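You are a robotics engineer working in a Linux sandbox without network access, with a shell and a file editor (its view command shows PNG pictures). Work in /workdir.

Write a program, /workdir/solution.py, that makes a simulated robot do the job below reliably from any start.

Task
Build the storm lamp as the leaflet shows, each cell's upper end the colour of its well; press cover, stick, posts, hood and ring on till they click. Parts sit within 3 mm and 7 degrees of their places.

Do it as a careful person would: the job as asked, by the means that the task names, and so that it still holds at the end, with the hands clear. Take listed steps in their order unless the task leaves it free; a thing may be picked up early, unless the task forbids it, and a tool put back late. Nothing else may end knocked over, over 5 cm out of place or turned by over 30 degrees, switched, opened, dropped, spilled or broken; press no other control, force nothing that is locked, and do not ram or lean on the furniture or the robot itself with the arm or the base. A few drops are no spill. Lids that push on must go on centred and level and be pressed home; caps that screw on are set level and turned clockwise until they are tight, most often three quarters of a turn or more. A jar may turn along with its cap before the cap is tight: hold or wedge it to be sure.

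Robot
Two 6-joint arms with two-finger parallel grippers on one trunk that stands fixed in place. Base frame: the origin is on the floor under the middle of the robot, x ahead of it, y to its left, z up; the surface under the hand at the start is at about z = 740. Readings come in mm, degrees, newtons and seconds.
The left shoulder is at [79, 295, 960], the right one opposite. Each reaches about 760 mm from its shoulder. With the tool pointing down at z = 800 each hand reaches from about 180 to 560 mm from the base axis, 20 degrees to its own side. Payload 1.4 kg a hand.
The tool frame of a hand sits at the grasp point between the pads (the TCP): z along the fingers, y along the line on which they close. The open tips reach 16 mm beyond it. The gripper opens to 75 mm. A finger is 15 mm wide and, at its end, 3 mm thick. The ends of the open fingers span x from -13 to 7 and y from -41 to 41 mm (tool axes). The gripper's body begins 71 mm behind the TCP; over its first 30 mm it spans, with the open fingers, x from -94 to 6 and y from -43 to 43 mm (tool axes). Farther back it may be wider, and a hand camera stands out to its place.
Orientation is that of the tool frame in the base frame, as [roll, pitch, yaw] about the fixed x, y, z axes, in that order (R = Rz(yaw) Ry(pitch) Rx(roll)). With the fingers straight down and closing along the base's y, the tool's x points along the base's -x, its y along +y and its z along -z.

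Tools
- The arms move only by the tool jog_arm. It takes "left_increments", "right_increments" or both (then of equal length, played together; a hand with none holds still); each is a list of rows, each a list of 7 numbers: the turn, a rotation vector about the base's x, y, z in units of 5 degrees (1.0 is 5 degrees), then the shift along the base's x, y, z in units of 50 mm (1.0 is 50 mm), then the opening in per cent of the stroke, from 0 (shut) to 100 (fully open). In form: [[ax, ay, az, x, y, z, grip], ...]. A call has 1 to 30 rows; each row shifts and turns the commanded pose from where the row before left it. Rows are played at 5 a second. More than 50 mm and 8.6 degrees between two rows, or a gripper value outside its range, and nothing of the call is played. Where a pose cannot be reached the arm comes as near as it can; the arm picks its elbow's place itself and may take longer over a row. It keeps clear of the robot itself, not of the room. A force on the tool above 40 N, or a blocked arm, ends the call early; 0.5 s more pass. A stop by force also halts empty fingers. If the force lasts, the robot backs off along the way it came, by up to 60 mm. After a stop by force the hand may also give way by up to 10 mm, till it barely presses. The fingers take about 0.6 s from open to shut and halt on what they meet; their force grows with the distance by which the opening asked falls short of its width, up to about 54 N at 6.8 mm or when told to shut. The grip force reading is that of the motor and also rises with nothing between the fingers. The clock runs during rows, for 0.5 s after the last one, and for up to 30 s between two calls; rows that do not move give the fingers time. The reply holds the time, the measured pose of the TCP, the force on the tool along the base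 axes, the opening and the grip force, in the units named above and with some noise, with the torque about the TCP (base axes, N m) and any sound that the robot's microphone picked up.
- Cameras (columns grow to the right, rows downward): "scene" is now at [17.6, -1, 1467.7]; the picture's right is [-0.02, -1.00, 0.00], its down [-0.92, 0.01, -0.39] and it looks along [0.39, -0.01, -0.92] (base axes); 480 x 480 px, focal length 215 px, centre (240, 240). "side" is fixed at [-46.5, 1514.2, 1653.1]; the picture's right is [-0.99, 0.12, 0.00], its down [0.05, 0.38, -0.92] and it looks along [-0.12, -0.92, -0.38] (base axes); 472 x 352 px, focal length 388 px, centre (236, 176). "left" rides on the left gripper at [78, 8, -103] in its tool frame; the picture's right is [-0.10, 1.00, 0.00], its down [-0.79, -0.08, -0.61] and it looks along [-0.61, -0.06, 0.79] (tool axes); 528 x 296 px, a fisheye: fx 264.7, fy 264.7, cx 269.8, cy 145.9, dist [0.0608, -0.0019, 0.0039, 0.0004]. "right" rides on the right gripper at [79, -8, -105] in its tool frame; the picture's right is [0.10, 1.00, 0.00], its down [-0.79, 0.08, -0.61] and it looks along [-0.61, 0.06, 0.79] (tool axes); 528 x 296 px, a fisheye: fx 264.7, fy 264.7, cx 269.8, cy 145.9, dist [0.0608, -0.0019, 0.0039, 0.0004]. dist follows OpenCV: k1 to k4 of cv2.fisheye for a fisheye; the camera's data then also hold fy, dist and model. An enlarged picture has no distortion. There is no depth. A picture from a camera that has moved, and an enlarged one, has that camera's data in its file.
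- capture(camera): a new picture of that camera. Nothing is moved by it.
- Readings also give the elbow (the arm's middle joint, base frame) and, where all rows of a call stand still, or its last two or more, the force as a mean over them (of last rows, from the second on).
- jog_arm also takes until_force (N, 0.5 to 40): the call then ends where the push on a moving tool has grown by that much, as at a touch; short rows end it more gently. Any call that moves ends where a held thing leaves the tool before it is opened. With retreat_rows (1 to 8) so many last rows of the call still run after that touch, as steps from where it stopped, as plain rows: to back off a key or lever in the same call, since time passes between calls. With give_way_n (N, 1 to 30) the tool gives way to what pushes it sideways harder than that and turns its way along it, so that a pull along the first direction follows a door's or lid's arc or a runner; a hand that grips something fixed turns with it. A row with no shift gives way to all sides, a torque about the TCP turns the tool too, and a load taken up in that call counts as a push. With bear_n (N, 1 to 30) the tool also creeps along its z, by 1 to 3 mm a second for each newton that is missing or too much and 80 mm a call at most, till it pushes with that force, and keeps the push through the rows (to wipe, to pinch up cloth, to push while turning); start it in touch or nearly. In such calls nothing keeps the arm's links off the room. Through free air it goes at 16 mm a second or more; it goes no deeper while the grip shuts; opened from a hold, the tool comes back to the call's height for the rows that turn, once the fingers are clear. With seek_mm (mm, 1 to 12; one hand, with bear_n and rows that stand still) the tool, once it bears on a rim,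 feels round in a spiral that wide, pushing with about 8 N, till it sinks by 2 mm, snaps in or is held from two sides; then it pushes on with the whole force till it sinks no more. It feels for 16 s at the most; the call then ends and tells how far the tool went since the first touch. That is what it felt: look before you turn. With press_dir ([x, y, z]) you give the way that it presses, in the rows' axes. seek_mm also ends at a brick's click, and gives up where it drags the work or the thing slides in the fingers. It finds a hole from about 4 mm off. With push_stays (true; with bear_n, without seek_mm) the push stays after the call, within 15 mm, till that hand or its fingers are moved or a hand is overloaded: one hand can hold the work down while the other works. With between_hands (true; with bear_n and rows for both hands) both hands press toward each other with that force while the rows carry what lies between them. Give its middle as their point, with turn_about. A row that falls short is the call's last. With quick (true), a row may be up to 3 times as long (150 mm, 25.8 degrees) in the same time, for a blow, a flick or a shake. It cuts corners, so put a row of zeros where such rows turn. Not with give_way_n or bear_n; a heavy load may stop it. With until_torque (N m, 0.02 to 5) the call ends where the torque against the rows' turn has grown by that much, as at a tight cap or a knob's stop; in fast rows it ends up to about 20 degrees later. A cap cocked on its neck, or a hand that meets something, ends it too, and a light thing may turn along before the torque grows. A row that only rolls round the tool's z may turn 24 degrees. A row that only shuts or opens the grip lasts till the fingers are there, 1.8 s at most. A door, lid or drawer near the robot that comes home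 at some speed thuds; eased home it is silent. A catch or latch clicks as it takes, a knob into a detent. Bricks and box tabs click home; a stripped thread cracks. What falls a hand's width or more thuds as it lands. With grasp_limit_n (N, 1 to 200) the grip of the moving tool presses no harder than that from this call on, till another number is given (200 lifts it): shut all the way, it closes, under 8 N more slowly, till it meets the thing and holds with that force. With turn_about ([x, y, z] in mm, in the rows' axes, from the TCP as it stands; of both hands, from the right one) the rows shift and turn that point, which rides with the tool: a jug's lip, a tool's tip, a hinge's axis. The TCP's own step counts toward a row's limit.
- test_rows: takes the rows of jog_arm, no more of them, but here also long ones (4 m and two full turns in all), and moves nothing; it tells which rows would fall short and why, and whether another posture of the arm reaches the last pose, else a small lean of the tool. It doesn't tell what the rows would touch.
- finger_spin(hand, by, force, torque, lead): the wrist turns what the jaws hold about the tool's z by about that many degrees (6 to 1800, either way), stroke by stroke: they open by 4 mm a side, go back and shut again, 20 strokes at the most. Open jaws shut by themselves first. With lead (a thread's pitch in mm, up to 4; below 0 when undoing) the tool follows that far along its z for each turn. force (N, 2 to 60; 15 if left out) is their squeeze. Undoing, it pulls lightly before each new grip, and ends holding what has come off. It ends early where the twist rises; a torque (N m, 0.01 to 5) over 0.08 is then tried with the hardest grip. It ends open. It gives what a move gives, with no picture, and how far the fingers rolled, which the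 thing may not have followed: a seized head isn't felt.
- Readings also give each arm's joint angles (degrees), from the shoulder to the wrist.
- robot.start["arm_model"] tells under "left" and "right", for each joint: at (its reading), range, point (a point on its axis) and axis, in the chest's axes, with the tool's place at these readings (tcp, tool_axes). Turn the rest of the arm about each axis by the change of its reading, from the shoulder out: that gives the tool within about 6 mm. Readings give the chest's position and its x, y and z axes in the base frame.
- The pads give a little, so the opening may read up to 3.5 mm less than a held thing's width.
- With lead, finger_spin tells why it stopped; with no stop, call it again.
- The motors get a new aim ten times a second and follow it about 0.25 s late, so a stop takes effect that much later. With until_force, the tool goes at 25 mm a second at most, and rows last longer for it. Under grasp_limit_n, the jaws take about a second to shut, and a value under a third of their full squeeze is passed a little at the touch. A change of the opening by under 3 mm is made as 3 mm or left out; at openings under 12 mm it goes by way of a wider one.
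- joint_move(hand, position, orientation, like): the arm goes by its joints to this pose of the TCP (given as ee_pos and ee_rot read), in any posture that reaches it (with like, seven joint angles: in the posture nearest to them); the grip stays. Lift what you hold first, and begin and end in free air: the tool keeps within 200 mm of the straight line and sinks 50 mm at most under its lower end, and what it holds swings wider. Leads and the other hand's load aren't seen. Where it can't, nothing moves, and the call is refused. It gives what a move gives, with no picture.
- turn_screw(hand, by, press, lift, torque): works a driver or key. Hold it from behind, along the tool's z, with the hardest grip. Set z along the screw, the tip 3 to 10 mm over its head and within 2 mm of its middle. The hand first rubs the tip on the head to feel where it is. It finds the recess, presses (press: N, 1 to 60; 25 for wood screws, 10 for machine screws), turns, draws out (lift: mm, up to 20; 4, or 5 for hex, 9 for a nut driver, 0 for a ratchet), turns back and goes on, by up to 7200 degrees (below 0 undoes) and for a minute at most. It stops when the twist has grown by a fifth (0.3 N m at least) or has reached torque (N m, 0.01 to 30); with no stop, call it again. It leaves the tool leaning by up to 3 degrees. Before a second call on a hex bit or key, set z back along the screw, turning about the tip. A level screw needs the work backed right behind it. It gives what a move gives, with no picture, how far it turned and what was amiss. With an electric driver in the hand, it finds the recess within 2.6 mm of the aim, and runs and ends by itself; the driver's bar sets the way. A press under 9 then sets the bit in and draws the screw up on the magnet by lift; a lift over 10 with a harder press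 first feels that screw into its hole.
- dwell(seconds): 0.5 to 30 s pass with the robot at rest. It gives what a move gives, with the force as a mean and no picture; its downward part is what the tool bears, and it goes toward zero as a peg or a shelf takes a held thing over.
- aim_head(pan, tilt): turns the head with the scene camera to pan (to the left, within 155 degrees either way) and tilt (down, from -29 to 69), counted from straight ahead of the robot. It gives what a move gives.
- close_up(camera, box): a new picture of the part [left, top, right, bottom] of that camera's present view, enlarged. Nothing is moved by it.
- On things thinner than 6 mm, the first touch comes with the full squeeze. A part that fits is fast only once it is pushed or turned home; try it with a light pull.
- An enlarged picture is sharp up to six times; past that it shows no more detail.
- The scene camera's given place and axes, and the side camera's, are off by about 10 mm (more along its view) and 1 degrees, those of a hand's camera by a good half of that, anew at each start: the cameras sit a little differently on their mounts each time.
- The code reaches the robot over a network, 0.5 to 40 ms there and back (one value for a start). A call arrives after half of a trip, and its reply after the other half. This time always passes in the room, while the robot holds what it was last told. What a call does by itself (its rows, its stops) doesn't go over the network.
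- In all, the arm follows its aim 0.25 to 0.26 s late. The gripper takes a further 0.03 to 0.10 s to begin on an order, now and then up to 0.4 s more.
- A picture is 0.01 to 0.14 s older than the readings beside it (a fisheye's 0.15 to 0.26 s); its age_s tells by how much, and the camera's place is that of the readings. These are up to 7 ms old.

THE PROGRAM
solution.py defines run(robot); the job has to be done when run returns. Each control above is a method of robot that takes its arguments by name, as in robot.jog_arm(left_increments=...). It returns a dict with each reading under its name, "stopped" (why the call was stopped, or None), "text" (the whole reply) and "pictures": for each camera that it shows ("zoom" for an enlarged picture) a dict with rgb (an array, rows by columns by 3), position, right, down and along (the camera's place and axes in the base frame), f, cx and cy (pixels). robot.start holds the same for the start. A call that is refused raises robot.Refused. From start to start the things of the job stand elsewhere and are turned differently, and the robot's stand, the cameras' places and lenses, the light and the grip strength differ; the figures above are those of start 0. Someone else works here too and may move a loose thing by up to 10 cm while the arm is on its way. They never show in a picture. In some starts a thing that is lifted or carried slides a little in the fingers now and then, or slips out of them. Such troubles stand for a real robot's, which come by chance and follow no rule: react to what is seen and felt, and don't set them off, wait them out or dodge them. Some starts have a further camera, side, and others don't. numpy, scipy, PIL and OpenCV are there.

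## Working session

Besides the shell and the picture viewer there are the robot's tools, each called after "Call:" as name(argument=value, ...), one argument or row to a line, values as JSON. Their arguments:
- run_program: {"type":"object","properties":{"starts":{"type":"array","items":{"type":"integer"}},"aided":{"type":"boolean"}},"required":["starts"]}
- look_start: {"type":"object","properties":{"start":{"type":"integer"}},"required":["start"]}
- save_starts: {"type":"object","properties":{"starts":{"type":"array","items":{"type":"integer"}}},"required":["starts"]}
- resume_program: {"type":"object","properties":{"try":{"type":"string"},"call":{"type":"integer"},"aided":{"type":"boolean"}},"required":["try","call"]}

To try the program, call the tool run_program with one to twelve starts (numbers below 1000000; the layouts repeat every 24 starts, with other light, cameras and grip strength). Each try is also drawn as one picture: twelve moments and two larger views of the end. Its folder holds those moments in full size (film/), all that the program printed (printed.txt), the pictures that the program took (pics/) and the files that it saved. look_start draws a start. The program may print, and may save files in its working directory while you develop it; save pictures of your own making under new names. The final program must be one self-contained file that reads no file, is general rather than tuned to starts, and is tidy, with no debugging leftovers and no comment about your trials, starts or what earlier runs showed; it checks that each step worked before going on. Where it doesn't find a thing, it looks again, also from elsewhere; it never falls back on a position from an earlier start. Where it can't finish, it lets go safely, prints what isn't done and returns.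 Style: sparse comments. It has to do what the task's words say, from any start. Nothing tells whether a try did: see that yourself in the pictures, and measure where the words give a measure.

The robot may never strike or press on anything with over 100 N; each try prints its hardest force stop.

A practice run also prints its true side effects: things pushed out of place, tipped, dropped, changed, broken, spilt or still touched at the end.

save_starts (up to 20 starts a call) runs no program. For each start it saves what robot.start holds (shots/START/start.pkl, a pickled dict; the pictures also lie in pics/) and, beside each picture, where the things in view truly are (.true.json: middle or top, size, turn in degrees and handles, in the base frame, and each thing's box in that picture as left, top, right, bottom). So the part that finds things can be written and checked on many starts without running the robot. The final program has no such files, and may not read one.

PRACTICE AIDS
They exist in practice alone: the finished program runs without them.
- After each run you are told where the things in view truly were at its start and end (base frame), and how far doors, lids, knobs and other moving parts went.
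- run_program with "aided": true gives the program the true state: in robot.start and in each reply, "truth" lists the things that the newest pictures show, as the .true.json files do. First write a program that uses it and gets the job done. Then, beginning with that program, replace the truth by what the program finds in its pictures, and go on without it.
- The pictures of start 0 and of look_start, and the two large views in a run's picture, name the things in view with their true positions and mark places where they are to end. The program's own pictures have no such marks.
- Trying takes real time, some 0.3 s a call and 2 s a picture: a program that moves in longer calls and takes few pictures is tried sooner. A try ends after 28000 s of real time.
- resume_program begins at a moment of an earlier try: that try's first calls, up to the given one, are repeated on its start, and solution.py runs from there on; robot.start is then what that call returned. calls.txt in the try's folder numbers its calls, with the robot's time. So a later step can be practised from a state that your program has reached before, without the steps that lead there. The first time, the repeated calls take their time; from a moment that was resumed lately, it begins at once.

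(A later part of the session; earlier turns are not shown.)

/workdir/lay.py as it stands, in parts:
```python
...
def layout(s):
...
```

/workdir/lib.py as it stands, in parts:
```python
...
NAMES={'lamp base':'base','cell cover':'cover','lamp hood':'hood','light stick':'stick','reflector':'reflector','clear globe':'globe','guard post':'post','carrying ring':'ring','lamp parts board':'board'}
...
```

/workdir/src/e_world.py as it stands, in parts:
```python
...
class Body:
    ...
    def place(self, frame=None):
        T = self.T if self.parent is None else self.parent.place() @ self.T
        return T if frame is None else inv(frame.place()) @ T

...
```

```bash
cd /workdir && cat src/j_job.py
```

```text
# ---------------------------------------------------------------- handling

PAD = np.array([0.5, 0, 10])
TIPS = np.array([[7, 0, TIP], [-4.7, 0, TIP]])
LEANS = (10, 0, 20, -10, 30, -20, 40, -30, 50)
YAWS = np.arange(0, 360, 15)
GAP, SIDE_GAP = 22, 14


def lifted(T, height):
    return at(z=height) @ T


def top_of(kind):
    return max(piece[-1] for piece in BULK[kind])


def grasp(kind, yaw, lean):
    """The tool's pose in the frame of a part that it holds."""
    R = hand_axes(yaw, lean)
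    return pose(R, (GRIPS[kind][1] + ((PAD - TIPS) @ R[2]).max()) * UP - R @ PAD)


def grasps(kind, yaws=YAWS):
    """Ways to hold an upright part, in groups: how unusual the lean is, and the poses."""
    if kind == "ring":
        return [(((lean - 8) / 20) ** 2 + (tilt / 20) ** 2,
                 [lifted(pose(turn([0, tilt, 0])), HOOP) @ lifted(grasp(kind, yaw, lean), -HOOP) for yaw in (90, 270)])
                for lean in LEANS for tilt in (0, -15, 15, -30, 30)]
    return [(((lean - 8) / 20) ** 2, [grasp(kind, yaw, lean) for yaw in yaws]) for lean in LEANS]


def side_grasps(kind, T):
    """Ways to take a part that lies at T by its lower half: how unusual each is, and the pose."""
    _, height, width, along = SIDES[kind]
    floor, heading = apply(T, SHAPES[kind].middle)[2] - height, np.degrees(np.arctan2(T[1, 2], T[0, 2]))
    corners = np.vstack([TIPS + [0, s * (width / 2 + SIDE_GAP / 2 + 3), 0] for s in (-1, 1)])
    for yaw, lean, roll in itertools.product((0, 180), LEANS, (0, -8, 8, -16, 16, -24, 24)):
        R = turn([0, 0, heading]) @ turn([roll, 0, 0]) @ hand_axes(yaw, lean)
        tool = pose(R, apply(T, along * UP) - R @ (PAD - 4 * UP))
        lift = max(0, floor + 1.5 - apply(tool, corners)[:, 2].min())
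        short = max(0, lift / -R[2, 2] - 4)
        if short < 2.6:
            yield ((lean - 8) / 25) ** 2 + (roll / 12) ** 2 + short ** 2, inv(T) @ tool @ at(z=lift / R[2, 2])


def rise_of(kind, T):
    """How far over its grasp the open hand is clear of a part."""
    return SIDES[kind][2] / 2 + 32 if lies(T) else top_of(kind) - GRIPS[kind][1] + 25


def opening_for(kind, T):
    return min(STROKE, SIDES[kind][2] + SIDE_GAP if lies(T) else GRIPS[kind][0] + GAP)


def hand_at(G, opening):
    balls = hand_balls(opening)
    return apply(G, balls[:, :3]), balls[:, 3]


def in_fingers(part):
    return inv(part.T) @ pose(p=PAD)


class Hands(Finder):
    """Taking loose parts and setting them down."""

    def costs(self, arm, poses, way, opening, obstacles, pressed=False):
        """How awkward each pose is, with the straight way out from it; infinite where it cannot be had."""
        poses = np.array(poses)
        line = np.stack([poses] * 3, 1)
        line[..., :3, 3] += np.linspace(0, 1, 3)[:, None] * way[..., None, :]
        q = arm.posture(line)
        slack = arm.chain.slack(q).min(1)
        cost, ok = np.full(len(poses), np.inf), slack > 4
        if ok.any():
            q, poses = q[ok], poses[ok]
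            room = self.clearance(arm, q, obstacles, hand_balls(opening)).min(1)
            cost[ok] = (np.maximum(0, 16 - slack[ok]) / 6) ** 2 + (np.maximum(0, 7 - room) / 3) ** 2 + (q[:, 0, 5] / 80) ** 2
            cost[ok] += np.where(room < -0.5, np.inf, 0)
            cost[ok] += 8 * hidden_by_robot((poses @ arm.mount)[:, :3, 3], poses[:, :3, 3] - 20 * UP)
            if pressed:
                cost[ok] += [min(6, (norm(np.degrees(arm.chain.rates(one[0])[2, 3:])) / 50) ** 2) for one in q]
        return cost + self.random.exponential(self.whim, len(cost))

    def takes(self, part, T):
        """The ways to take a part that rests at T, best first: cost, arm, grasp."""
        kind, ways = part.kind, []
        options = side_grasps(kind, T) if lies(T) else [(unusual, G) for unusual, group in grasps(kind) for G in group]
        unusual, group = zip(*options)
        obstacles = self.obstacles(part)
        if lies(T):
            obstacles[0] = prism(at(), 500, 0, 1500, 1500, 0, 500, TABLE - 5)
        for arm in self.arms:
            costs = unusual + self.costs(arm, T @ np.array(group), rise_of(kind, T) * UP, opening_for(kind, T), obstacles)
            ways += [(cost, arm, G) for cost, G in zip(costs, group) if cost < np.inf]
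        return sorted(ways, key=lambda way: way[0])

    def plan(self, part, T, targets, high, pressed):
        """The best way to take a part from T towards one of the targets: cost, arm, grasp, which target."""
        kind, best, takes = part.kind, (np.inf, None, None, None), self.takes(part, T)
        if lies(T):
            passed = {arm: self.deliveries(self.other(arm), part, targets, high, pressed) for arm in self.arms}
        obstacles, tried = self.obstacles(part), set()
        for first, arm, G in takes:
            if first > best[0]:
                break
            if lies(T):
                second, _, which = self.beside(kind, G, passed[arm])
            elif kind in KEYED or (arm, round(G[2, 2], 3), round(G[2, 0], 3)) not in tried:
                tried.add((arm, round(G[2, 2], 3), round(G[2, 0], 3)))
                costs = self.costs(arm, np.array(targets) @ G, high * UP, GRIPS[kind][0] + 6, obstacles, pressed)
                second, which = costs.min(), costs.argmin()
            else:
                continue
            best = min(best, (first + second, arm, G, which), key=lambda way: way[0])
        return best

    def deliveries(self, arm, part, targets, high, pressed):
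        """The grasps in which an arm can bring a part that it is handed to a target: cost, grasp, which target."""
        ways = []
        for unusual, group in grasps(part.kind, (90, 270)):
            for G in group:
                cost = self.costs(arm, np.array(targets) @ G, high * UP, GRIPS[part.kind][0] + 6, self.obstacles(part), pressed)
                ways.append((unusual + cost.min(), G, cost.argmin()))
        return sorted([way for way in ways if way[0] < np.inf], key=lambda way: way[0])

    def beside(self, kind, held, deliveries):
        """The best of the deliveries that leaves room for a hand that holds the part from the side."""
        giver, width, best = hand_at(held, SIDES[kind][2] + 8), GRIPS[kind][0], (np.inf, None, None)
        for cost, G, which in deliveries:
            if cost < best[0]:
                room = min(apart(hand_at(G, opening), giver, 0) for opening in (width, width + GAP))
                cost += (max(0, 12 - room) / 3) ** 2 if room > 3 else np.inf
                best = min(best, (cost, G, which), key=lambda way: way[0])
        return best

    def meetings(self, giver, G):
        """Poses of a held part at which the other hand can take it in the grasp G, best first."""
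        part, taker, side = giver.load, self.other(giver), np.sign(giver.parent.T[1, 3])
        q = self.random.uniform([-80, -50, -30, -115, -60, -100], [10, 40, 55, -20, 60, 100], (40000, 6)) * [side, 1, 1, 1, 1, 1]
        T = giver.parent.T @ giver.chain.pose(q) @ part.T
        T = T[((T[:, :3, 3] > [230, -150, 850]) & (T[:, :3, 3] < [480, 150, 1100])).all(1)]
        T = T[taker.chain.slack(taker.posture(T @ G)) > 15][:400]
        tools, obstacles = (T @ inv(part.T), T @ G), self.obstacles()
        cost = (self.costs(giver, tools[0], -60 * tools[0][:, :3, 2], giver.span + 10, obstacles)
                + self.costs(taker, tools[1], 70 * T[:, :3, 2], STROKE, obstacles))
        q = giver.posture(tools[0]), taker.posture(tools[1])
        for arm, postures in zip((giver, taker), q):
            cost += (np.maximum(0, 35 - self.clearance(arm, postures, obstacles)) / 10) ** 2
            cost += ((postures[:, 3:5] - [-60, 0]) ** 2).sum(1) / 3000
        self.say("meetings", len(cost), np.sort(cost)[:3], np.r_[q[0][cost.argmin()], q[1][cost.argmin()]].round(), T[cost.argmin(), :3, 3])
        return [T[i] for i in np.argsort(cost)[:40] if cost[i] < np.inf
                and apart(arm_balls(giver, q[0][i]), arm_balls(taker, q[1][i]), 30) > 0]

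    def sites(self, part, count):
        """Poses of a part, as it rests now, on free places among those where the parts were laid out."""
        T, radius = part.place(), part.shape.size if lies(part.place()) else part.shape.radius
        rest = at(*-apply(T, part.shape.middle)[:2]) @ T
        rest[2, 3] = (LYING[part.kind][2, 3] if lies(T) else 0) + TABLE
        points = self.random.uniform(self.area.min(0), self.area.max(0), (3000, 2))
        sides = ConvexHull(self.area).equations
        room = distances(np.c_[points, np.full(len(points), TABLE + 15)], self.obstacles(part)[1:])
        room = np.minimum(room, 30 - (points @ sides[:, :2].T + sides[:, 2]).max(1)) - radius
        points = points[room > min(35, np.sort(room)[-60])]
        return [at(*point, 0, self.random.uniform(0, 360)) @ rest for point in points[:count]]

    def pick(self, arm, part, G):
        kind, part.sideways = part.kind, lies(part.place())
        width, rise = SIDES[kind][2] if part.sideways else GRIPS[kind][0], rise_of(kind, part.place())
        arm.opening = opening_for(kind, part.place())
        self.travel(arm, arm.posture(lifted(part.place() @ G, rise)), arm.posture(part.place() @ G))
        self.check_neighbours(arm, part)
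        for height in (rise, rise - 20, 0):
            if height < rise:
                arm.move(lifted(part.place() @ G, height), learn=height > 0)
            part.loosen([1, 1, 0, 0, 0, 1], part.level())
            if not self.sees(arm, part, 18):
                raise Astray(part)
            arm.trim(lifted(part.place() @ G, height), PAD, [1.5, 1.5, 4 if height else 1.2, 1.5, 1.5, 3], 3)
        part.origin = part.place()
        if not self.close_on(arm, part, width):
            raise Astray(part)
        arm.move(lifted(arm.place(), 36), 4)
        self.check_hold(arm)

    def close_on(self, arm, part, width):
        """Shut the fingers; where they hold the part, it has been drawn to their middle."""
        arm.grip(0, GRIPS[part.kind][2])
        self.say("width", arm.width)
        if not width - 5 < arm.width < width + 3:
            return False
        T = part.place(arm)
        pad = apply(inv(T), PAD)[2] * UP
        R = T[:3, :3] if width == GRIPS["ring"][0] else swing(T[:3, 2], T[:3, 2] * [1, 0, 1]) @ T[:3, :3]
        T = pose(R, apply(T, pad) * [1, 0, 1] - R @ pad)
        part.put(arm, T, [1, 0.5, 1, 1, 2, 2], inv(T) @ pose(p=PAD))
        arm.load, arm.span = part, width
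        return True

    def hand_over(self, giver, G):
        """Pass a part that is held from the side to the other hand, which takes it by its top."""
        part, taker, width = giver.load, self.other(giver), GRIPS[giver.load.kind][0]
        rise = rise_of(part.kind, at())
        for T in self.meetings(giver, G)[:4]:
            self.travel(giver, giver.posture(T @ inv(part.T)))
            self.check_hold(giver)
            taker.opening = opening_for(part.kind, at())
            path = self.plan_travel(taker, taker.posture(part.place() @ lifted(G, rise)))
            if path is not None:
                break
        else:
            raise Trouble("the hands cannot meet")
        taker.drive(path)
        try:
            for height in (rise, rise - 25, 0):
                if height < rise:
                    taker.move(part.place() @ lifted(G, height), 4)
                for eye in (giver, taker):
                    self.look(eye, apply(part.place(), part.shape.middle), part.shape.size + 25, part, self.other(eye), least=0.2)
                taker.trim(part.place() @ lifted(G, height), PAD, [1.5, 1.5, 1.5, 2, 2, 2], 3)
            if not self.close_on(taker, part, width):
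                raise Trouble("the %s was not handed over" % part.kind)
        except Trouble:
            taker.grip(width + GAP)
            taker.move(part.place() @ lifted(G, rise), 4)
            raise
        giver.load, part.sideways = None, False
        giver.grip(giver.span + 8)
        giver.move(giver.place() @ at(z=-55), 4)
        self.check_hold(taker)

    def sees(self, arm, part, margin):
        score, = self.look(arm, apply(part.place(), part.shape.middle), part.shape.size + margin, part)
        return score is not None and score > 0.15

    def check_neighbours(self, arm, part):
        """Someone may have moved a thing into the hand's way."""
        pic = self.picture(arm)
        for one in self.parts:
            if one is not part and one.parent is None and one.kind not in ("board", "post", "stick"):
                edges = Edges(pic, one.shape, one.place(arm.camera), self.scenery(arm.camera, one))
                if norm(one.T[:3, 3] - part.place()[:3, 3]) < 230 and edges.share > 0.6:
                    if (self.sense(pic, one, 0.3) or 0) < 0.18 and not self.sees(arm, one, 30):
                        raise Astray(one)

    def check_hold(self, arm):
        """See how the part sits in the fingers, where it may have slid."""
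        part = arm.load
        for spread in (1, 4):
            part.loosen(spread * np.array([1, 0.2, 1.5, 0.5, 3, 2]), in_fingers(part))
            score, = self.look(arm, apply(part.place(), part.shape.middle), part.shape.size + 10 * spread, part, least=0.22)
            if score is not None and score > 0.22:
                return
        raise Trouble("the %s sits badly in the fingers" % part.kind)

    def release(self, arm, parent):
        part, arm.load = arm.load, None
        part.attach(parent)
        part.loosen([0.7, 0.7, 1, 1, 1, 1])
        arm.grip(arm.span + 10)
        self.back_off(arm, rise_of(part.kind, part.place()) - 5)

    def back_off(self, arm, height):
        for share in (1, 0.6, 0.3):
            try:
                return arm.move(lifted(arm.place(), share * height), 4)
            except Trouble:
                pass

    def set_down(self, arm, T):
        part = arm.load

        def aim(height):
            return lifted(T, height) @ inv(part.T)

        self.travel(arm, arm.posture(aim(36)), arm.posture(aim(0)))
        self.check_hold(arm)
        arm.move(aim(18), 4)
        arm.trim(aim(18), part.T[:3, 3], [0.8, 0.8, 3, 1, 1, 3], 3)
        arm.move(aim(-2), 3, learn=False)
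        self.release(arm, None)
        self.stand(part, T, 3)
        if not self.sees(arm, part, 25):
            raise Astray(part)

    def relay(self, part, judge):
        """Set a part down elsewhere if it is much easier to go on from there."""
        direct, takes = judge(part.place()), self.takes(part, part.place())
        if direct < 11 or not takes:
            return
        _, arm, G = takes[0]
        sites = self.sites(part, 200)
        first = self.costs(arm, np.array(sites) @ G, 40 * UP, opening_for(part.kind, sites[0]), self.obstacles(part)[1:])
        cost, i = min((first[i] / 2 + judge(sites[i]), i) for i in np.argsort(first)[:15])
        self.say("relay", part.kind, direct, cost, sites[i][:3, 3])
        if cost < direct - 6:
            self.pick(arm, part, G)
            self.set_down(arm, sites[i])
```

```bash
cd /workdir && cat src/k_lamp.py; cat devlib.py lib.py ed.py lg.py
```

```text
# ---------------------------------------------------------------- the lamp

class Builder(Hands):
    """Putting the parts in and pressing them home."""

    def host(self, part):
        return self.get(SEATS[part.kind][0])[0]

    def lamp(self):
        """The lamp's root, then what is built onto it and is not shut in."""
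        built = [self.root]
        for part in built:
            built += [one for one in self.parts if one.parent is part and one.kind != "base"]
        return built

    def seat(self, part):
        return self.host(part).place() @ part.seat

    def off(self, part):
        return gap(self.seat(part), part.place())

    def watch(self, arm, part):
        """See a part and the lamp together, from the working hand and from the other one."""
        host, lamp, seen = self.host(part), [one for one in self.lamp() if one is not part], np.zeros(2)
        self.root.loosen([0.3, 0.3, 0.05, 0.05, 0.05, 0.3])
        if part is arm.load:
            part.loosen([0.3, 0.15, 0.3, 0.2, 0.5, 0.3], in_fingers(part))
        for eye in [arm] + self.helpers:
            ends = np.array([apply(part.place(), part.shape.middle), apply(host.place(), top_of(host.kind) * 0.7 * UP)])
            scores = [score or 0 for score in self.look(eye, ends.mean(0), 55 + norm(ends[0] - ends[1]) / 2, *lamp, part)]
            seen = np.maximum(seen, [max(scores[:-1]), scores[-1]])
        self.say("  off", self.off(part), arm.force)
        return seen > 0.18

    def aim(self, arm, height, x=0, y=0):
        """The tool's pose that holds its part this high over the seat."""
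        return self.seat(arm.load) @ at(x, y, height) @ inv(arm.load.T)

    def line_up(self, arm, height, rough=1, aside=(0, 0)):
        part = arm.load
        slack = rough * np.array([0.6, 0.6, 1.6, 0.9, 0.9, 0.8 if part.kind in ("cover", "hood") else 2])
        for _ in range(4):
            lamp_seen, part_seen = self.watch(arm, part)
            if not lamp_seen:
                raise Astray(self.root)
            if not part_seen:
                self.check_hold(arm)
            if arm.trim(self.aim(arm, height, *aside), part.T[:3, 3], slack) == 0 or rough > 1:
                break

    def touched(self, arm, part):
        """Look again after a contact that may have shifted the lamp or the part; its height over the seat."""
        self.root.loosen([0.7, 0.7, 0, 0, 0, 0.7])
        part.loosen([0.5, 0.1, 1, 0.3, 1, 0.3], in_fingers(part) if part is arm.load else at())
        self.watch(arm, part)
        return self.off(part)[2]

    def sink(self, arm, height):
        """Lower the part to a height, and work it to and fro where it sticks."""
        part = arm.load
        arm.move(self.aim(arm, height - 1), 2, learn=False)
        if self.touched(arm, part) < height + 1.8:
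            return True
        self.say("stuck at", height)
        turns = np.radians(np.arange(0, 721, 60))
        path = [self.aim(arm, height - 1, r * np.cos(a), r * np.sin(a)) for a, r in zip(turns, 1.5 * np.sin(turns / 4))]
        arm.drive(arm.posture(np.array(path)), push=(-3 * UP, part.T[:3, 3]))
        arm.relax()
        return self.touched(arm, part) < height + 1.8

    def press(self, arm, part, G, point, most):
        """Press down, harder and harder, till it snaps or the tool at G on the part has sunk past the seat."""
        snaps = arm.snaps
        for force in range(6, most + 1, 6):
            height = gap(self.seat(part), arm.place() @ inv(G))[2]
            if arm.snaps > snaps or height < -5:
                break
            here = arm.posture(self.seat(part) @ at(z=height - 1) @ G)
            text = arm.drive([here] * 3, push=(-force * UP, point))
            self.say("press", force, gap(self.seat(part), arm.place() @ inv(G)), arm.force, text)
        arm.relax()

    def call_helper(self, arm, part, later):
        """Have the other hand's camera look at the seat from the side."""
        host, mouth = self.host(part), SEATS[part.kind][2]
        marks = [apply(self.seat(part), [0, 0, mouth + z]) for z in (0, 20, 40)]
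        marks += [apply(host.place(), [x, y, top_of(host.kind) * 0.7]) for x, y in WELLS * np.array(1.7)]
        if part.kind == "hood":
            marks += [apply(self.seat(part), [x, 0, -10]) for x in (-POST_X, POST_X)]
        across = self.seat(part)[:3, 3] - arm.camera.place()[:3, 3]
        self.helpers = [self.other(arm)] * self.view(self.other(arm), marks, 200, across, [arm.posture(later)])

    def put_in(self, arm):
        part, kind = arm.load, arm.load.kind
        mouth, rest, high = SEATS[kind][2:]
        self.travel(arm, arm.posture(self.aim(arm, high)), arm.posture(self.aim(arm, 0)))
        self.check_hold(arm)
        self.call_helper(arm, part, self.aim(arm, 0))
        self.root.loosen([1, 1, 0, 0, 0, 1])
        self.line_up(arm, high, 2)
        if high - mouth > 60:
            arm.move(self.aim(arm, mouth + 32), 4)
            self.line_up(arm, mouth + 32, 1.5)
        snaps = arm.snaps
        for aside in (0, 0), (0, 0), (1, 0), (-1, 0), (0, 1), (0, -1):
            arm.move(self.aim(arm, mouth + 4), 4)
            self.line_up(arm, mouth + 4, aside=aside)
            if all(self.sink(arm, h) for h in np.linspace(max(rest, mouth - 7), rest, int((mouth - rest) / 9) + 1)):
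                break
        else:
            raise Trouble("the %s does not go in" % kind)
        if kind in CLICKS and (arm.snaps == snaps or self.off(part)[2] > 1.5):
            self.press(arm, part, inv(part.T), part.T[:3, 3], 36)
            self.touched(arm, part)
        part.clicked = arm.snaps > snaps
        self.release(arm, self.host(part))

    def push_home(self, part):
        """Press on the top of a part with the fingertips."""
        kind, options = part.kind, []
        opening = 15 if kind in ("cover", "hood") else 3
        for arm, lean in itertools.product(self.arms, LEANS):
            axes = [hand_axes(yaw, lean) for yaw in ((0, 180) if kind == "ring" else YAWS)]
            tip = TIPS.mean(0) + [np.clip(lean / 2, -4, 4), 0, 0]
            group = [pose(R, (top_of(kind) + 1) * UP - R @ tip) for R in axes]
            cost = self.costs(arm, self.seat(part) @ np.array(group), 35 * UP, opening, self.obstacles(part), True)
            options.append((cost.min() + (lean / 15) ** 2, arm, group[cost.argmin()], tip))
        cost, arm, G, tip = min(options, key=lambda option: option[0])
        if cost == np.inf:
            raise Trouble("the top of the %s is out of reach" % kind)
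        arm.opening = opening
        self.travel(arm, arm.posture(lifted(part.place() @ G, 25)), arm.posture(part.place() @ G))
        self.call_helper(arm, part, part.place() @ G)
        for height in (25, 5):
            arm.move(lifted(part.place() @ G, height), 4)
            if not self.watch(arm, part).all():
                raise Astray(part)
            arm.trim(lifted(part.place() @ G, height), tip, [0.7, 0.7, 2, 2, 2, 3], 3)
        snaps = arm.snaps
        arm.move(lifted(part.place() @ G, -2), 2, learn=False)
        self.press(arm, part, G, tip, 42 if kind in CLICKS else 12)
        part.clicked = arm.snaps > snaps or part.pushed
        part.pushed = True
        self.back_off(arm, 25)
        return arm

    def is_home(self, arm, part):
        """Whether a part that has been let go sits in its seat; raises where it is not even near."""
        self.root.loosen([1, 1, 0, 0, 0, 1])
        part.loosen([0.3, 0.3, 3, 1, 1, 1])
        if not self.watch(arm, part).all():
            part.loosen([2, 2, 6, 4, 4, 4])
            points = [apply(self.seat(part), [0, 0, z]) for z in (SEATS[part.kind][2], top_of(part.kind))]
            if not any(min(self.sense(pic, one) or 0 for one in (self.host(part), part)) > 0.18
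                       for pic in self.close_looks(points, 60)):
                raise Astray(part)
        off = self.off(part)
        self.say("left at", off, part.clicked)
        if norm(off[:2]) > 3 or norm(off[3:5]) > 6 or part.kind in KEYED and abs(off[5]) > 5:
            part.attach(None)
            return False
        return off[2] < 2.2 and (part.clicked or part.kind not in CLICKS)

    def bring(self, part, seats):
        """Take a part up, unless it is in hand, and put it into one of its seats."""
        if part.kind not in KEYED:
            seats = [seat @ at(yaw=yaw) for seat in seats for yaw in YAWS]
        job = [self.host(part).place() @ seat for seat in seats], SEATS[part.kind][4], part.kind in CLICKS
        part.clicked = part.pushed = False
        if part.parent is None:
            if part.place()[2, 3] < TABLE + 4 or lies(part.place()):
                self.relay(part, lambda T: self.plan(part, T, *job)[0])
            cost, arm, G, which = self.plan(part, part.place(), *job)
            self.say("plan", part.kind, cost, arm and arm.side, arm and np.degrees(np.arccos(-(part.place() @ G)[2, 2])))
            if arm is None:
                raise Trouble("the %s cannot be brought to its place" % part.kind)
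            part.seat = seats[which]
            self.pick(arm, part, G)
        arm = part.parent
        if part.sideways:
            cost, G, which = self.beside(part.kind, inv(part.T), self.deliveries(self.other(arm), part, *job))
            self.say("plan", "pass", cost, self.other(arm).side, G is not None and np.degrees(np.arccos(-G[2, 2])))
            if G is None:
                raise Trouble("the other hand cannot take the %s" % part.kind)
            self.hand_over(arm, G)
            arm, part.seat = part.parent, seats[which]
        self.put_in(arm)
        return arm

    def find_lamp(self):
        """Look for the lamp by its topmost broad part, and move all of it there."""
        top = [part for part in self.lamp() if part.kind in ("base", "cover", "hood")][-1]
        if len(self.lamp()) == 1 and top.kind == "base":
            return self.find(top)
        T, lamp = top.place(), self.lamp() + self.get("base")
        for spot, pic in self.explore([T[:2, 3] + d for d in ((0, 0), (60, 60), (-60, -60), (60, -60), (-60, 60))]):
            others = self.scenery(pic.arm.camera, *lamp)
            for merit, _, S in self.sightings(pic, spot, top.kind, at(z=T[2, 3] - TABLE), others):
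                if merit > 0.24:
                    spin = wrap(yaw_of(S) - yaw_of(T), 180)
                    self.stand(self.root, at(*S[:2, 3], 0, spin) @ at(*-T[:2, 3]) @ self.root.place(), 6)
                    if (self.sense(pic, top) or 0) > 0.24:
                        return
        raise Trouble("the lamp is lost")

    def recover(self, trouble):
        """Free the hands, then find what has gone astray."""
        astray = [trouble.part] if isinstance(trouble, Astray) else []
        for arm in self.arms:
            if arm.load is None and arm.opening == 0:
                arm.grip(arm.width + 20)
            try:
                if arm.place()[2, 3] < TABLE + 260:
                    self.back_off(arm, 45)
                if arm.load is not None:
                    self.put_back(arm)
            except Astray as more:
                astray.append(more.part)
                self.back_off(arm, 45)
        for part in dict.fromkeys(astray):
            self.find_lamp() if part is self.root else self.find(part)

    def put_back(self, arm):
        """Set the held part down where it came from, or on any free place."""
        part = arm.load
        for T in [part.origin] + self.sites(part, 10):
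            try:
                return self.set_down(arm, T)
            except Astray:
                raise
            except Trouble as trouble:
                self.say("put back:", str(trouble))

    def persist(self, work, failure):
        """Try a piece of work until it tells that it is done, setting things right in between."""
        trouble = None
        for attempt in range(8):
            self.whim = 0.01 + 0.7 * attempt
            try:
                if trouble:
                    trouble, last = None, trouble
                    self.recover(last)
                if work():
                    return
            except Trouble as new:
                self.say("TROUBLE", str(new))
                trouble = new
        raise Trouble("%s (%s)" % (failure, trouble or "it does not go home"))

    def fit(self, part, seats):
        """Bring a part to one of its seats, or press it further, and tell whether it is home."""
        arm = self.push_home(part) if part.parent is self.host(part) else self.bring(part, seats)
        return self.is_home(arm, part)

    def make_way(self, part, height):
        """Move a late part, whose seat is this high over the base, out from behind the lamp that is to be."""
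        seats = [self.root.place() @ at(z=height, yaw=yaw) for yaw in (0, 180)]

        def judge(T):
            self.furniture += [prism(self.root.place(), 0, 0, 0, 0, 54, 0, height - 14)]
            cost = self.plan(part, T, seats, SEATS[part.kind][4], True)[0]
            self.furniture.pop()
            return cost

        self.relay(part, judge)
        return True

    def steps(self):
        """The leaflet's order: each part with the seats that it may take."""
        cells = {kind: self.get(kind) for kind in CELLS}
        wells = sorted(zip(WELLS, self.wells), key=lambda well: well[1] == "R")
        steps = [(cells[CELLS[colour == "K"]].pop(), [(x, y, 0)]) for (x, y), colour in wells]
        steps += [(self.get(kind)[0], [(0, 0, 0)]) for kind in ("cover", "stick", "reflector", "globe")]
        steps += [(post, [(x, 0, 0)]) for post, x in zip(self.get("post"), (POST_X, -POST_X))]
        steps += [(self.get(kind)[0], [(0, 0, 0), (0, 0, 180)]) for kind in ("hood", "ring")]
        return [(part, [at(x, y, SEATS[part.kind][1], yaw) for x, y, yaw in seats]) for part, seats in steps]

    def build(self):
        if self.todo is None:
            self.survey()
            self.todo = self.steps()
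            self.mark("surveyed")
        if len(self.todo) == 12:
            height = SEATS["cover"][1]
            for part in self.get("hood") + self.get("ring"):
                height += SEATS[part.kind][1]
                self.persist(lambda: self.make_way(part, height), "the %s is not moved" % part.kind)
        while self.todo:
            part, seats = self.todo[0]
            self.mark("s%d" % (12 - len(self.todo)))
            self.persist(lambda: self.fit(part, seats), "the %s is not fitted" % part.kind)
            if part.kind == "cover":
                part.attach(None)
                self.root.attach(part)
                self.root = part
            self.todo.pop(0)
        self.mark("s12")
        for arm in self.arms:
            self.park(arm)
# development harness: logging, overlays, truth, checkpoints
from lib import *
class Link:
    def __init__(s,robot,n=0): s.r=robot; s.start=robot.start; s.n=n; s.truth={}; s.Refused=robot.Refused; s.keep(robot.start)
    def keep(s,r):
        if r.get('truth'): s.last=true_poses(r['truth'])
    def __getattr__(s,k):
        if k.startswith('_') or k in('r','last'): raise AttributeError(k)
        def f(**kw):
            s.n+=1; r=getattr(s.r,k)(**kw); s.keep(r)
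            if k=='test_rows' and 'every row' not in r['text']: print('   ',s.n,'TEST',r['text'][:600],file=LOG)
            if k=='jog_arm' and (r['stopped'] or 'out of reach' in r['text']): print(s.n,'STOP',fmt(r['text'])[:500],file=LOG)
            return r
        return f
    def __getstate__(s): return {'n':s.n}
LOG=open('log.txt','a',buffering=1)
def fmt(w):
    if isinstance(w,str) and '\n' in w: return ' | '.join(l[:110] for l in w.split('\n') if not l.startswith(('left','right','chest','head','time','stops so')) or 'reach' in l)
    return '%.2f'%w if isinstance(w,float) else str(np.round(w,1)) if isinstance(w,np.ndarray) else str(w)
KEEP=True
class Dev:
    def say(s,*w): print(s.robot.n,*map(fmt,w),file=LOG)
    def note(s,pic,body,shape,T,sight):
        print('   ',s.robot.n,pic.arm.side[0],body.kind,'score %.2f n %d sur %.0f'%(sight.score,sight.count,sight.surprise),gap(T,sight.T).round(1),file=LOG)
        os.makedirs('ov',exist_ok=True)
        pic.im=draw(pic,[(shape,sight.T)],1,s.scenery(pic.arm.camera,body),getattr(pic,'im',None),9,(255,0,255) if sight.score>.2 else (0,0,255))
        Image.fromarray(pic.im).save('ov/%04d.jpg'%s.robot.n,quality=88)
        if KEEP:
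            os.makedirs('fits',exist_ok=True); c=pic.arm.camera
            pic.fits={**getattr(pic,'fits',{}),(body.kind,body.cols.start):(T,sight.T,sight.score)}
            data=dict(png=cv2.imencode('.png',pic.rgb)[1],f=pic.f,dist=pic.dist,cx=pic.centre[0]+.5,cy=pic.centre[1]+.5,right=pic.read[:3,0],down=pic.read[:3,1],along=pic.read[:3,2],position=pic.read[:3,3])
            pickle.dump(dict(data=data,side=pic.arm.side,fits=pic.fits,parts={(p.kind,p.cols.start):p.place(c) for p in s.parts},hands=[(round(a.width),a.place(c)) for a in s.arms],cam=c.place()),open('fits/%04d.pkl'%s.robot.n,'wb'))
    def mark(s,name):
        pickle.dump(s,open('ck_%s_%d.pkl'%(name,s.robot.n),'wb')); s.say('=====',name,'t=%.0f'%time.process_time())
    def versus(s,*parts):
        for p in parts:
            c=[T for n,T,_ in getattr(s.robot,'last',[]) if n==p.kind]
            if c:
                T=min(c,key=lambda T:norm(T[:3,3]-p.place()[:3,3])); s.say('TRUE',p.kind,T[:3,3],yaw_of(T),'est-true',p.place()[:3,3]-T[:3,3])
def resume(robot,file):
    J=pickle.load(open('/workdir/runs/'+file,'rb')); J.robot.__init__(robot,J.robot.n)
    for p in J.parts: p.shape=SHAPES[p.kind] if p.kind!='base' else p.shape
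    return J

class J(Dev,Builder): pass
def go(robot,ck=None):
    j=resume(robot,ck) if ck else J(Link(robot))
    try: j.build(); print('DONE',j.robot.n)
    except Trouble as e: print('FAILED',j.robot.n,e)
    print('troubles:',[l.strip()[:70] for l in open('log.txt') if 'TROUBLE' in l][:6])
import glob,pickle,sys,time,os
_src=''.join(open(f).read() for f in sorted(glob.glob('/workdir/src/*.py')))
open('/tmp/_lamp_%d.py'%os.getuid(),'w').write(_src)
exec(compile(_src,'/tmp/_lamp_%d.py'%os.getuid(),'exec'))
from PIL import Image
np.set_printoptions(precision=2,suppress=True,linewidth=160)
def draw(pic,items,z=2,others=(),im=None,spacing=7,colour=None):
    if im is None: im=cv2.resize(pic.rgb,None,fx=z,fy=z,interpolation=cv2.INTER_CUBIC)
    for k,(M,T) in enumerate(items):
        e=Edges(pic,M,T,[o for o in list(items)+list(others) if o[1] is not T],spacing)
        for u in (e.u+.5)*z-.5: cv2.circle(im,tuple(np.round(u*16).astype(int)),int(10+5*z),colour or [(255,0,255),(0,255,255),(255,80,0),(0,0,255)][k%4],-1,cv2.LINE_AA,4)
    return im
def save(ims,name='pics/a.png',cols=3):
    h=max(i.shape[0] for i in ims);w=max(i.shape[1] for i in ims)
    M=np.zeros((h*((len(ims)+cols-1)//cols),w*min(cols,len(ims)),3),np.uint8)
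    for k,i in enumerate(ims): M[k//cols*h:k//cols*h+i.shape[0],k%cols*w:k%cols*w+i.shape[1]]=i
    Image.fromarray(M).save('/workdir/'+name)
def bundle(build,par,free,views,Ls=(3,2.5,2,1.5,1.2,1,1,1),pw=None):
    par=dict(par); Ts=[v[1] for v in views]; N=len(free)+6*len(views)
    for L in Ls:
        Js=[];Os=[];Ws=[]; M=build(par); Ms=[(build({**par,k:par[k]+1e-3}),build({**par,k:par[k]-1e-3})) for k in free]
        for i,v in enumerate(views):
            pic=v[0]; T=Ts[i]; e=Edges(pic,M,T,v[2] if len(v)>2 else (),4); eye=inv(T)[:3,3]
            J=np.zeros((len(e.u),N)); J[:,len(free)+6*i:][:,:6]=e.rates()
            from scipy.spatial import cKDTree
            for j,Mk in enumerate(Ms):
                for sg,M2 in zip((1,-1),Mk):
                    P2=M2.outline(eye,4*e.mm)[0]; d,ix=cKDTree(P2).query(e.P)
                    col=((pic.pixel(apply(T,P2[ix]))-e.u)*e.n).sum(1)*1e3*sg
                    J[d<.01,j]=col[d<.01]
            o,w=e.steps(int(3*L+2),4); Js.append(J);Os.append(o);Ws.append(w)
        J=np.vstack(Js);o=np.vstack(Os);w=np.vstack(Ws);d=np.zeros(N)
        for _ in range(8):
            pull=w*np.exp(-.5*((o-(J@d)[:,None])/L)**2); aim=o[np.arange(len(o)),pull.argmax(1)]; W=pull.max(1)
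            d=np.linalg.solve(J.T@(W[:,None]*J)+np.diag(np.r_[np.full(len(free),3.),np.tile(pw or [.3]*6,len(views))]),J.T@(W*aim))
        for j,k in enumerate(free): par[k]+=d[j]
        Ts=[nudge(T,d[len(free)+6*i:][:6]) for i,T in enumerate(Ts)]
    return par,Ts,W.mean()
NAMES={'lamp base':'base','cell cover':'cover','lamp hood':'hood','light stick':'stick','reflector':'reflector','clear globe':'globe','guard post':'post','carrying ring':'ring','lamp parts board':'board'}
def true_poses(truth):
    out=[]
    for t in (truth['things'] if isinstance(truth,dict) else truth):
        n=NAMES.get(t['name'])
        if t['name']=='lamp cell': n='red cell' if t['tilt']<90 else 'black cell'
        if not n: continue
        T=at(*t['centre'],t['yaw'])
        if n=='ring': T=T@pose(turn([t['tilt'],0,0]))
        T=T@at(y=1 if n=='base' else 0,z=-t['size'][2]/2)
        out.append((n,T,t))
    return out
def load_fit(f):
    d=pickle.load(open(f,'rb')); d['pic']=Picture({**d['data'],'rgb':cv2.imdecode(d['data']['png'],1)}); return d
def sub(f,a,b,n=1):
    f='/workdir/src/'+f if '/' not in f else f
    s=open(f).read(); assert s.count(a)==n,(f,a,s.count(a)); open(f,'w').write(s.replace(a,b))
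def cut(f,a,b,new):
    f='/workdir/src/'+f
    s=open(f).read(); i=s.index(a); j=s.index(b,i) if b else len(s); open(f,'w').write(s[:i]+new+s[j:])
import sys,re
d,a,b=sys.argv[1],int(sys.argv[2]),int(sys.argv[3]); fits=len(sys.argv)>4
for l in open('/workdir/runs/%s/log.txt'%d):
    m=re.match(r'(\s*)(\d+) ',l)
    if m and a<=int(m.group(2))<=b and (fits and re.search(sys.argv[4],l) or not m.group(1)): print(re.sub(r'\s+',' ',l).strip().replace('np.float64','')[:150])
```

```bash
cd /workdir && ls runs | tail -8; ls runs/027_start1 | head -30; python lg.py 027_start1 620 660; sed -n 636,648p runs/027_start1/calls.txt | cut -c1-260
```

```text
025_start41
025_start43
025_start46
025_start47
026_start0
027_start1
027_start11
027_start5
calls.txt
ck_s0_69.pkl
ck_s10_641.pkl
ck_s11_712.pkl
ck_s1_125.pkl
ck_s2_175.pkl
ck_s3_223.pkl
ck_s4_322.pkl
ck_s5_379.pkl
ck_s6_426.pkl
ck_s7_479.pkl
ck_s8_532.pkl
ck_s9_589.pkl
ck_surveyed_69.pkl
film
film.png
fits
log.txt
ov
pics
printed.txt
solution.py
621 off [ 0.5 0.9 14.5 0.1 0.1 -0.4] [ 0.8 -0.6 -0.8]
626 off [ 0.8 1.2 14.6 0.1 0. -0.8] [ 1.2 -0.8 0.5]
631 off [-0.3 0. 2.6 0.1 0.3 -0.4] [ 1.4 -1.3 0.4]
632 press 6 [-2.2 -1.3 -0.4 -0.2 0.4 -0.2] [ 0.1 -1.1 3. ]
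633 press 12 [-3. -2.1 -1.1 -0.3 0.6 -0.3] [ 2.5 -2.3 12.7]
634 press 18 [-3.8 -3.1 -2.9 -0.3 0.5 -0.3] [ 2.3 -1.4 16.8] heard: snap
637 off [-0.2 0.1 -0.3 0.1 -0.1 -0.4] [ 1.4 -1.3 2.1]
641 off [-0.1 0. -0.1 -0. -0.1 -0.4] [0.2 0. 0.5]
641 left at [-0.1 0. -0.1 -0. -0.1 -0.4] True
641 ===== s10 t=192
641 plan hood 3.61 right 0.08
643 TROUBLE the right arm was stopped
644 plan hood 5.03 right 0.08
657 width 36.60
636 1005.5 s close_up
637 1006.0 s close_up
638 1008.2 s jog_arm
639 1011.7 s jog_arm
640 1011.8 s close_up
641 1012.6 s close_up
642 1013.5 s test_rows
643 1016.9 s jog_arm
644 1020.9 s jog_arm
645 1021.2 s test_rows
646 1027.8 s jog_arm
647 1030.9 s jog_arm
648 1030.9 s capture
```

```bash
cd /workdir && cat mock.py t4.py lay.py; ls runs/027_start1/film; cat shots/1/pics/*scene*.true.json 2>/dev/null | head -c 1500; ls shots/1 shots/1/pics
```

```text
# kinematic stand-in for the robot: planning tests without pictures
from devlib import *
class Mock:
    Refused=RuntimeError
    def __init__(s,start,job=None):
        s.start=pickle.load(open('/workdir/shots/%d/start.pkl'%start,'rb')); s.job=job; s.n=0; s.t=0; s.cmd={}; s.w={'left':75,'right':75}
        s.chain={k:Chain(s.start,k) for k in s.w}; s.want={}
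        for k in s.w: s.cmd[k]=pose(Rotation.from_euler('xyz',s.start[k+'_ee_rot'],degrees=True).as_matrix(),s.start[k+'_ee_pos'])
    def dwell(s,**k): return s.jog_arm()
    def capture(s,camera): return s.start
    def test_rows(s,**k): s.n+=1; return {'text':'every row is in reach'}
    def jog_arm(s,**kw):
        s.n+=1; r={'text':'snap','stopped':None}
        for k in s.w:
            rows=kw.get(k+'_increments',[]); s.t+=len(rows)*.2
            for row in rows:
                T=s.cmd[k]; s.cmd[k]=pose(turn(np.array(row[:3])*5)@T[:3,:3],T[:3,3]+np.array(row[3:6])*50)
                s.w[k]=row[6]*.75 if row[6] else s.want[k]
            c=s.chain[k]; q=c.angles(inv(c.shoulder)@s.cmd[k]); T=s.cmd[k]
            j=np.zeros(7); j[JOINTS]=q*c.signs+SQUARE
            r.update({k+'_ee_pos':T[:3,3],k+'_ee_rot':Rotation.from_matrix(T[:3,:3]).as_euler('xyz',degrees=True),k+'_width':s.w[k],k+'_contact_force':[0,0,0],k+'_joint angles':j})
        return r

class Blind:
    def picture(s,*a): pass
    def check_neighbours(s,*a): pass
    def look(s,arm,point,radius,*bodies,least=0): return [.5]*len(bodies)
    def mark(s,name): s.say('=====',name,'t=%.0f'%time.process_time())
    def close_on(s,arm,part,w): s.robot.r.want[arm.side]=w; return super().close_on(arm,part,w)
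    def view(s,arm,*a,**k):
        r=super().view(arm,*a,**k)
        if not r: s.say('NO VIEW',arm.side)
        return r
Arm.lag=lambda s,q,way:0*np.asarray(q)
from mock import *
from lay import layout
class M(Blind,Dev,Builder):
    def say(s,*w):
        if w[0]=='plan' and (w[2]>6 or w[1] in('ring','pass')): s.out.append('|%s %.0f%s%.0f'%(w[1][:3],w[2],(w[3] or '-')[0],w[4] or 0))
        if w[0]=='meetings': s.out.append('M%d %s %s %s'%(w[1],w[2][:1].round(),w[3].astype(int),w[4].astype(int)))
        if w[0]=='NO VIEW': s.out.append('NV')
        if w[0]=='relay': s.out.append('|RELAY %.0f>%.0f%s'%(w[2],w[3],'' if w[4] is not None else ' none'))
        if w[0]=='TROUBLE': s.out.append('['+w[1][:28]+']')
    def survey(s):
        for n,T,t in true_poses(layout(s.st)):
            if n=='board': T=T@at(yaw=90)
            if n=='ring': T=at(*t['centre'][:2],TABLE,t['yaw'])@LYING['ring']
            if n not in('post','stick'): s.parts.append(Body(s.world,n,None,T,[3,3,.2,.1,.1,3]))
        s.wells='RKRK'; s.chart()
    def persist(s,work,f):
        try: super().persist(work,f)
        except Trouble as e: s.out.append('FAIL')
    def is_home(s,arm,part):
        part.put(s.host(part),part.seat,[.3]*6); return True
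    def recover(s,t):
        s.n=getattr(s,'n',0)+1
        if s.n>2: raise Trouble('x')
        super().recover(t)
if __name__=='__main__':
  for st in map(int,sys.argv[1:]):
    t=time.time(); j=M(Link(Mock(st))); j.st=st; j.out=[]; j.build()
    print(st,j.root.place()[:2,3].round(),' '.join(j.out),'%.0fs'%(time.time()-t),flush=True)
from lib import *
import json
def layout(s):
    T={}
    for f in glob.glob(f'/workdir/shots/{s}/pics/*.true.json'):
        for t in json.load(open(f))['things']: T[t['name'],tuple(t['centre'])]=t
    L=list(T.values())
    if not any('parts board' in t['name'] for t in L):
        a,b=sorted([np.array(t['centre']) for t in L if t['name']=='guard post'],key=lambda c:c[1]); yaw=np.degrees(np.arctan2(*(b-a)[1::-1]))-90
        L.append(dict(name='lamp parts board',centre=[*apply(at(*(a+b)[:2]/2,0,yaw),[-35,0,0])[:2],749],size=[140,260,18],yaw=yaw-90,tilt=0))
    return L
if __name__=='__main__':
    ims=[]; k=.37
    for s in range(24):
        im=np.full((215,395,3),255,np.uint8); f=lambda x,y:(int(197-y*k),int(215-(x-120)*k))
        for sg in(1,-1): cv2.circle(im,f(60,sg*300),int(450*k),(200,200,255),1)
        for t in layout(s):
            c=t['centre']; n=t['name']
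            if n in NAMES and 'board' not in n and 'ring' not in n or n=='lamp cell':
                cv2.circle(im,f(*c[:2]),int(t['size'][0]/2*k),{'lamp base':(255,0,0),'cell cover':(220,160,0),'lamp hood':(160,160,0),'lamp cell':(0,0,255)}.get(n,(90,90,90)),-1 if n=='lamp base' else 2)
            else:
                P=apply(at(*c,t['yaw']),np.array([[1,1,0],[1,-1,0],[-1,-1,0],[-1,1,0]])*np.array(t['size'])[[0,2 if 'ring' in n else 1,1]]/2)
                cv2.polylines(im,[np.array([f(*p[:2]) for p in P])],True,(0,150,0) if 'leaflet' in n else (0,0,0))
        cv2.putText(im,str(s),(5,205),0,.6,(0,0,0)); cv2.line(im,f(300,0),f(400,0),(255,0,255)); im[0]=0; im[:,0]=0; ims.append(im)
    save(ims,cols=4)
00_0s.png
01_44s.png
02_88s.png
03_135s.png
04_197s.png
05_275s.png
06_383s.png
07_528s.png
08_730s.png
09_864s.png
10_1012s.png
11_1144s.png
{"time_s": 0.0, "things": [{"name": "lamp base", "centre": [302.0, -6.0, 757.0], "size": [92.0, 94.0, 34.0], "yaw": -102.0, "tilt": 0, "foot_top_z": [740.0, 774.0], "box": [90, 308, 114, 327]}, {"name": "lamp cell", "centre": [418.0, -82.0, 765.0], "size": [26.0, 26.0, 50.0], "yaw": -8.0, "tilt": 0, "foot_top_z": [740.0, 790.0], "box": [64, 305, 73, 319]}, {"name": "lamp cell", "centre": [270.0, 259.0, 765.0], "size": [26.0, 26.0, 50.0], "yaw": -40.0, "tilt": 0, "foot_top_z": [740.0, 790.0], "box": [118, 342, 126, 357]}, {"name": "lamp cell", "centre": [221.0, 99.0, 770.0], "size": [26.0, 26.0, 50.0], "yaw": 90.0, "tilt": 180, "foot_top_z": [745.0, 795.0], "box": [123, 316, 131, 327]}, {"name": "lamp cell", "centre": [286.0, 99.0, 770.0], "size": [26.0, 26.0, 50.0], "yaw": 90.0, "tilt": 180, "foot_top_z": [745.0, 795.0], "box": [106, 319, 113, 331]}, {"name": "reflector", "centre": [416.0, -373.0, 753.0], "size": [49.0, 49.0, 26.0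], "yaw": -30.0, "tilt": 0, "foot_top_z": [740.0, 766.0], "box": [57, 280, 69, 289]}, {"name": "clear globe", "centre": [200.0, -358.0, 784.0], "size": [57.0, 57.0, 89.0], "yaw": -33.0, "tilt": 0, "foot_top_z": [740.0, 829.0], "box": [106, 259, 118, 282]}, {"name": "cell cover", "centre": [247.0, -174.0, 770.0], "size": [92.0, 92.0, 60.0], "yaw": -150.0, "tilt": 0, "foot_top_z": [740.0, 800.0], "box": [97, 284, 119, 304]}, {"name": "light stick", "centre": [421.0, 179.0, 781.0], "size": [16.0, 16.0, 70.0], "yaw": -90.0, "tilt": 0, "foot_top_z": [746.shots/1:
pics
start.pkl

shots/1/pics:
000_left.json
000_left.png
000_left.true.json
000_right.json
000_right.png
000_right.true.json
000_scene.json
000_scene.png
000_scene.true.json
000_side.json
000_side.png
000_side.true.json
```

```bash
cd /workdir && cat > q1.py <<'E'
from mock import *
from lay import layout
j=pickle.load(open('runs/027_start1/ck_s10_641.pkl','rb'))
for t in layout(1):
    if t['name'] not in NAMES and t['name']!='lamp cell': print(t['name'],t['centre'],t['size'],t['yaw'],t['tilt'],t['foot_top_z'])
for p in j.parts: print(p.kind,p.place()[:3,3])
for a in j.arms: print(a.side,a.q,a.place()[:3,3],a.command[:3,3],a.read_pose[:3,3])
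print(j.area.min(0),j.area.max(0))
E
OMP_NUM_THREADS=1 python q1.py; cat runs/027_start1/printed.txt | tail -20; grep -n "^64[1-7] \|^ *64[1-7] " runs/027_start1/log.txt | head -40; ls runs/027_start1/pics | tail -400 | grep -n "64[0-9]"
```

```text
storm lamp leaflet [574.0, 2.0, 873.0] [420.0, 193.0, 265.0] -90.0 0 [740.0, 1005.0]
cross divider [262.0, 485.0, 782.0] [81.0, 4.0, 72.0] -90.0 0 [746.0, 818.0]
hood [ 390.3  -224.48  739.99]
red cell [280.87  15.13 746.98]
base [294.82  -6.96 741.04]
ring [395.35 297.71 755.3 ]
board [314.91 138.43 740.01]
black cell [272.28 -20.93 746.67]
black cell [317.3    6.15 746.82]
red cell [308.79 -30.18 745.85]
cover [294.98  -6.94 766.35]
reflector [295.66  -7.11 807.28]
globe [295.86  -6.62 806.48]
post [286.25 -45.63 807.19]
post [303.58  31.48 807.48]
stick [294.93  -7.11 814.8 ]
left [-46.15  15.15   5.04 -33.25 -15.6  -59.11] [304.02  33.18 941.72] [311.86  22.67 944.67] [310.5  25.2 943.9]
right [ 60.47 -23.06  35.7  -16.37 -15.95 -89.92] [ 151.38 -152.32  957.16] [ 153.62 -141.62  960.97] [ 151.9 -141.7  960.9]
[ 169.76 -393.12] [440.23 352.7 ]
FAILED 716 the ring is not fitted (the ring cannot be brought to its place)
troubles: ['643 TROUBLE the right arm was stopped', '712 TROUBLE the ring cannot be brought to its place', '714 TROUBLE the ring cannot be brought to its place', '715 TROUBLE the ring cannot be brought to its place', '716 TROUBLE the ring cannot be brought to its place', '716 TROUBLE the ring cannot be brought to its place']
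865:    641 r cover score 0.41 n 328 sur 3 [-1.4  0.8 -0.4  0.3  0.1  0. ]
866:    641 r globe score 0.55 n 202 sur 8 [ 0.9 -1.3  0.7 -0.2 -0.1 -0.1]
867:    641 r post score 0.43 n 107 sur 2 [-0.4  0.2  0.  -0.1 -0.   0. ]
868:    641 r stick score 0.59 n 22 sur 1 [-0.2 -0.1  0.1  0.1 -0.1  0. ]
869:    641 r post score 0.41 n 67 sur 0 [-0.1 -0.2 -0.2 -0.1  0.   0. ]
870:641   off [-0.1  0.  -0.1 -0.  -0.1 -0.4] [0.2 0.  0.5]
871:641 left at [-0.1  0.  -0.1 -0.  -0.1 -0.4] True
872:641 ===== s10 t=192
873:641 plan hood 3.61 right 0.08
874:643 TROUBLE the right arm was stopped
875:644 plan hood 5.03 right 0.08
305:640_zoom.json
306:640_zoom.png
307:641_zoom.json
308:641_zoom.png
309:644_left.json
310:644_left.png
311:645_zoom.json
312:645_zoom.png
313:647_zoom.json
314:647_zoom.png
315:649_zoom.json
316:649_zoom.png
```

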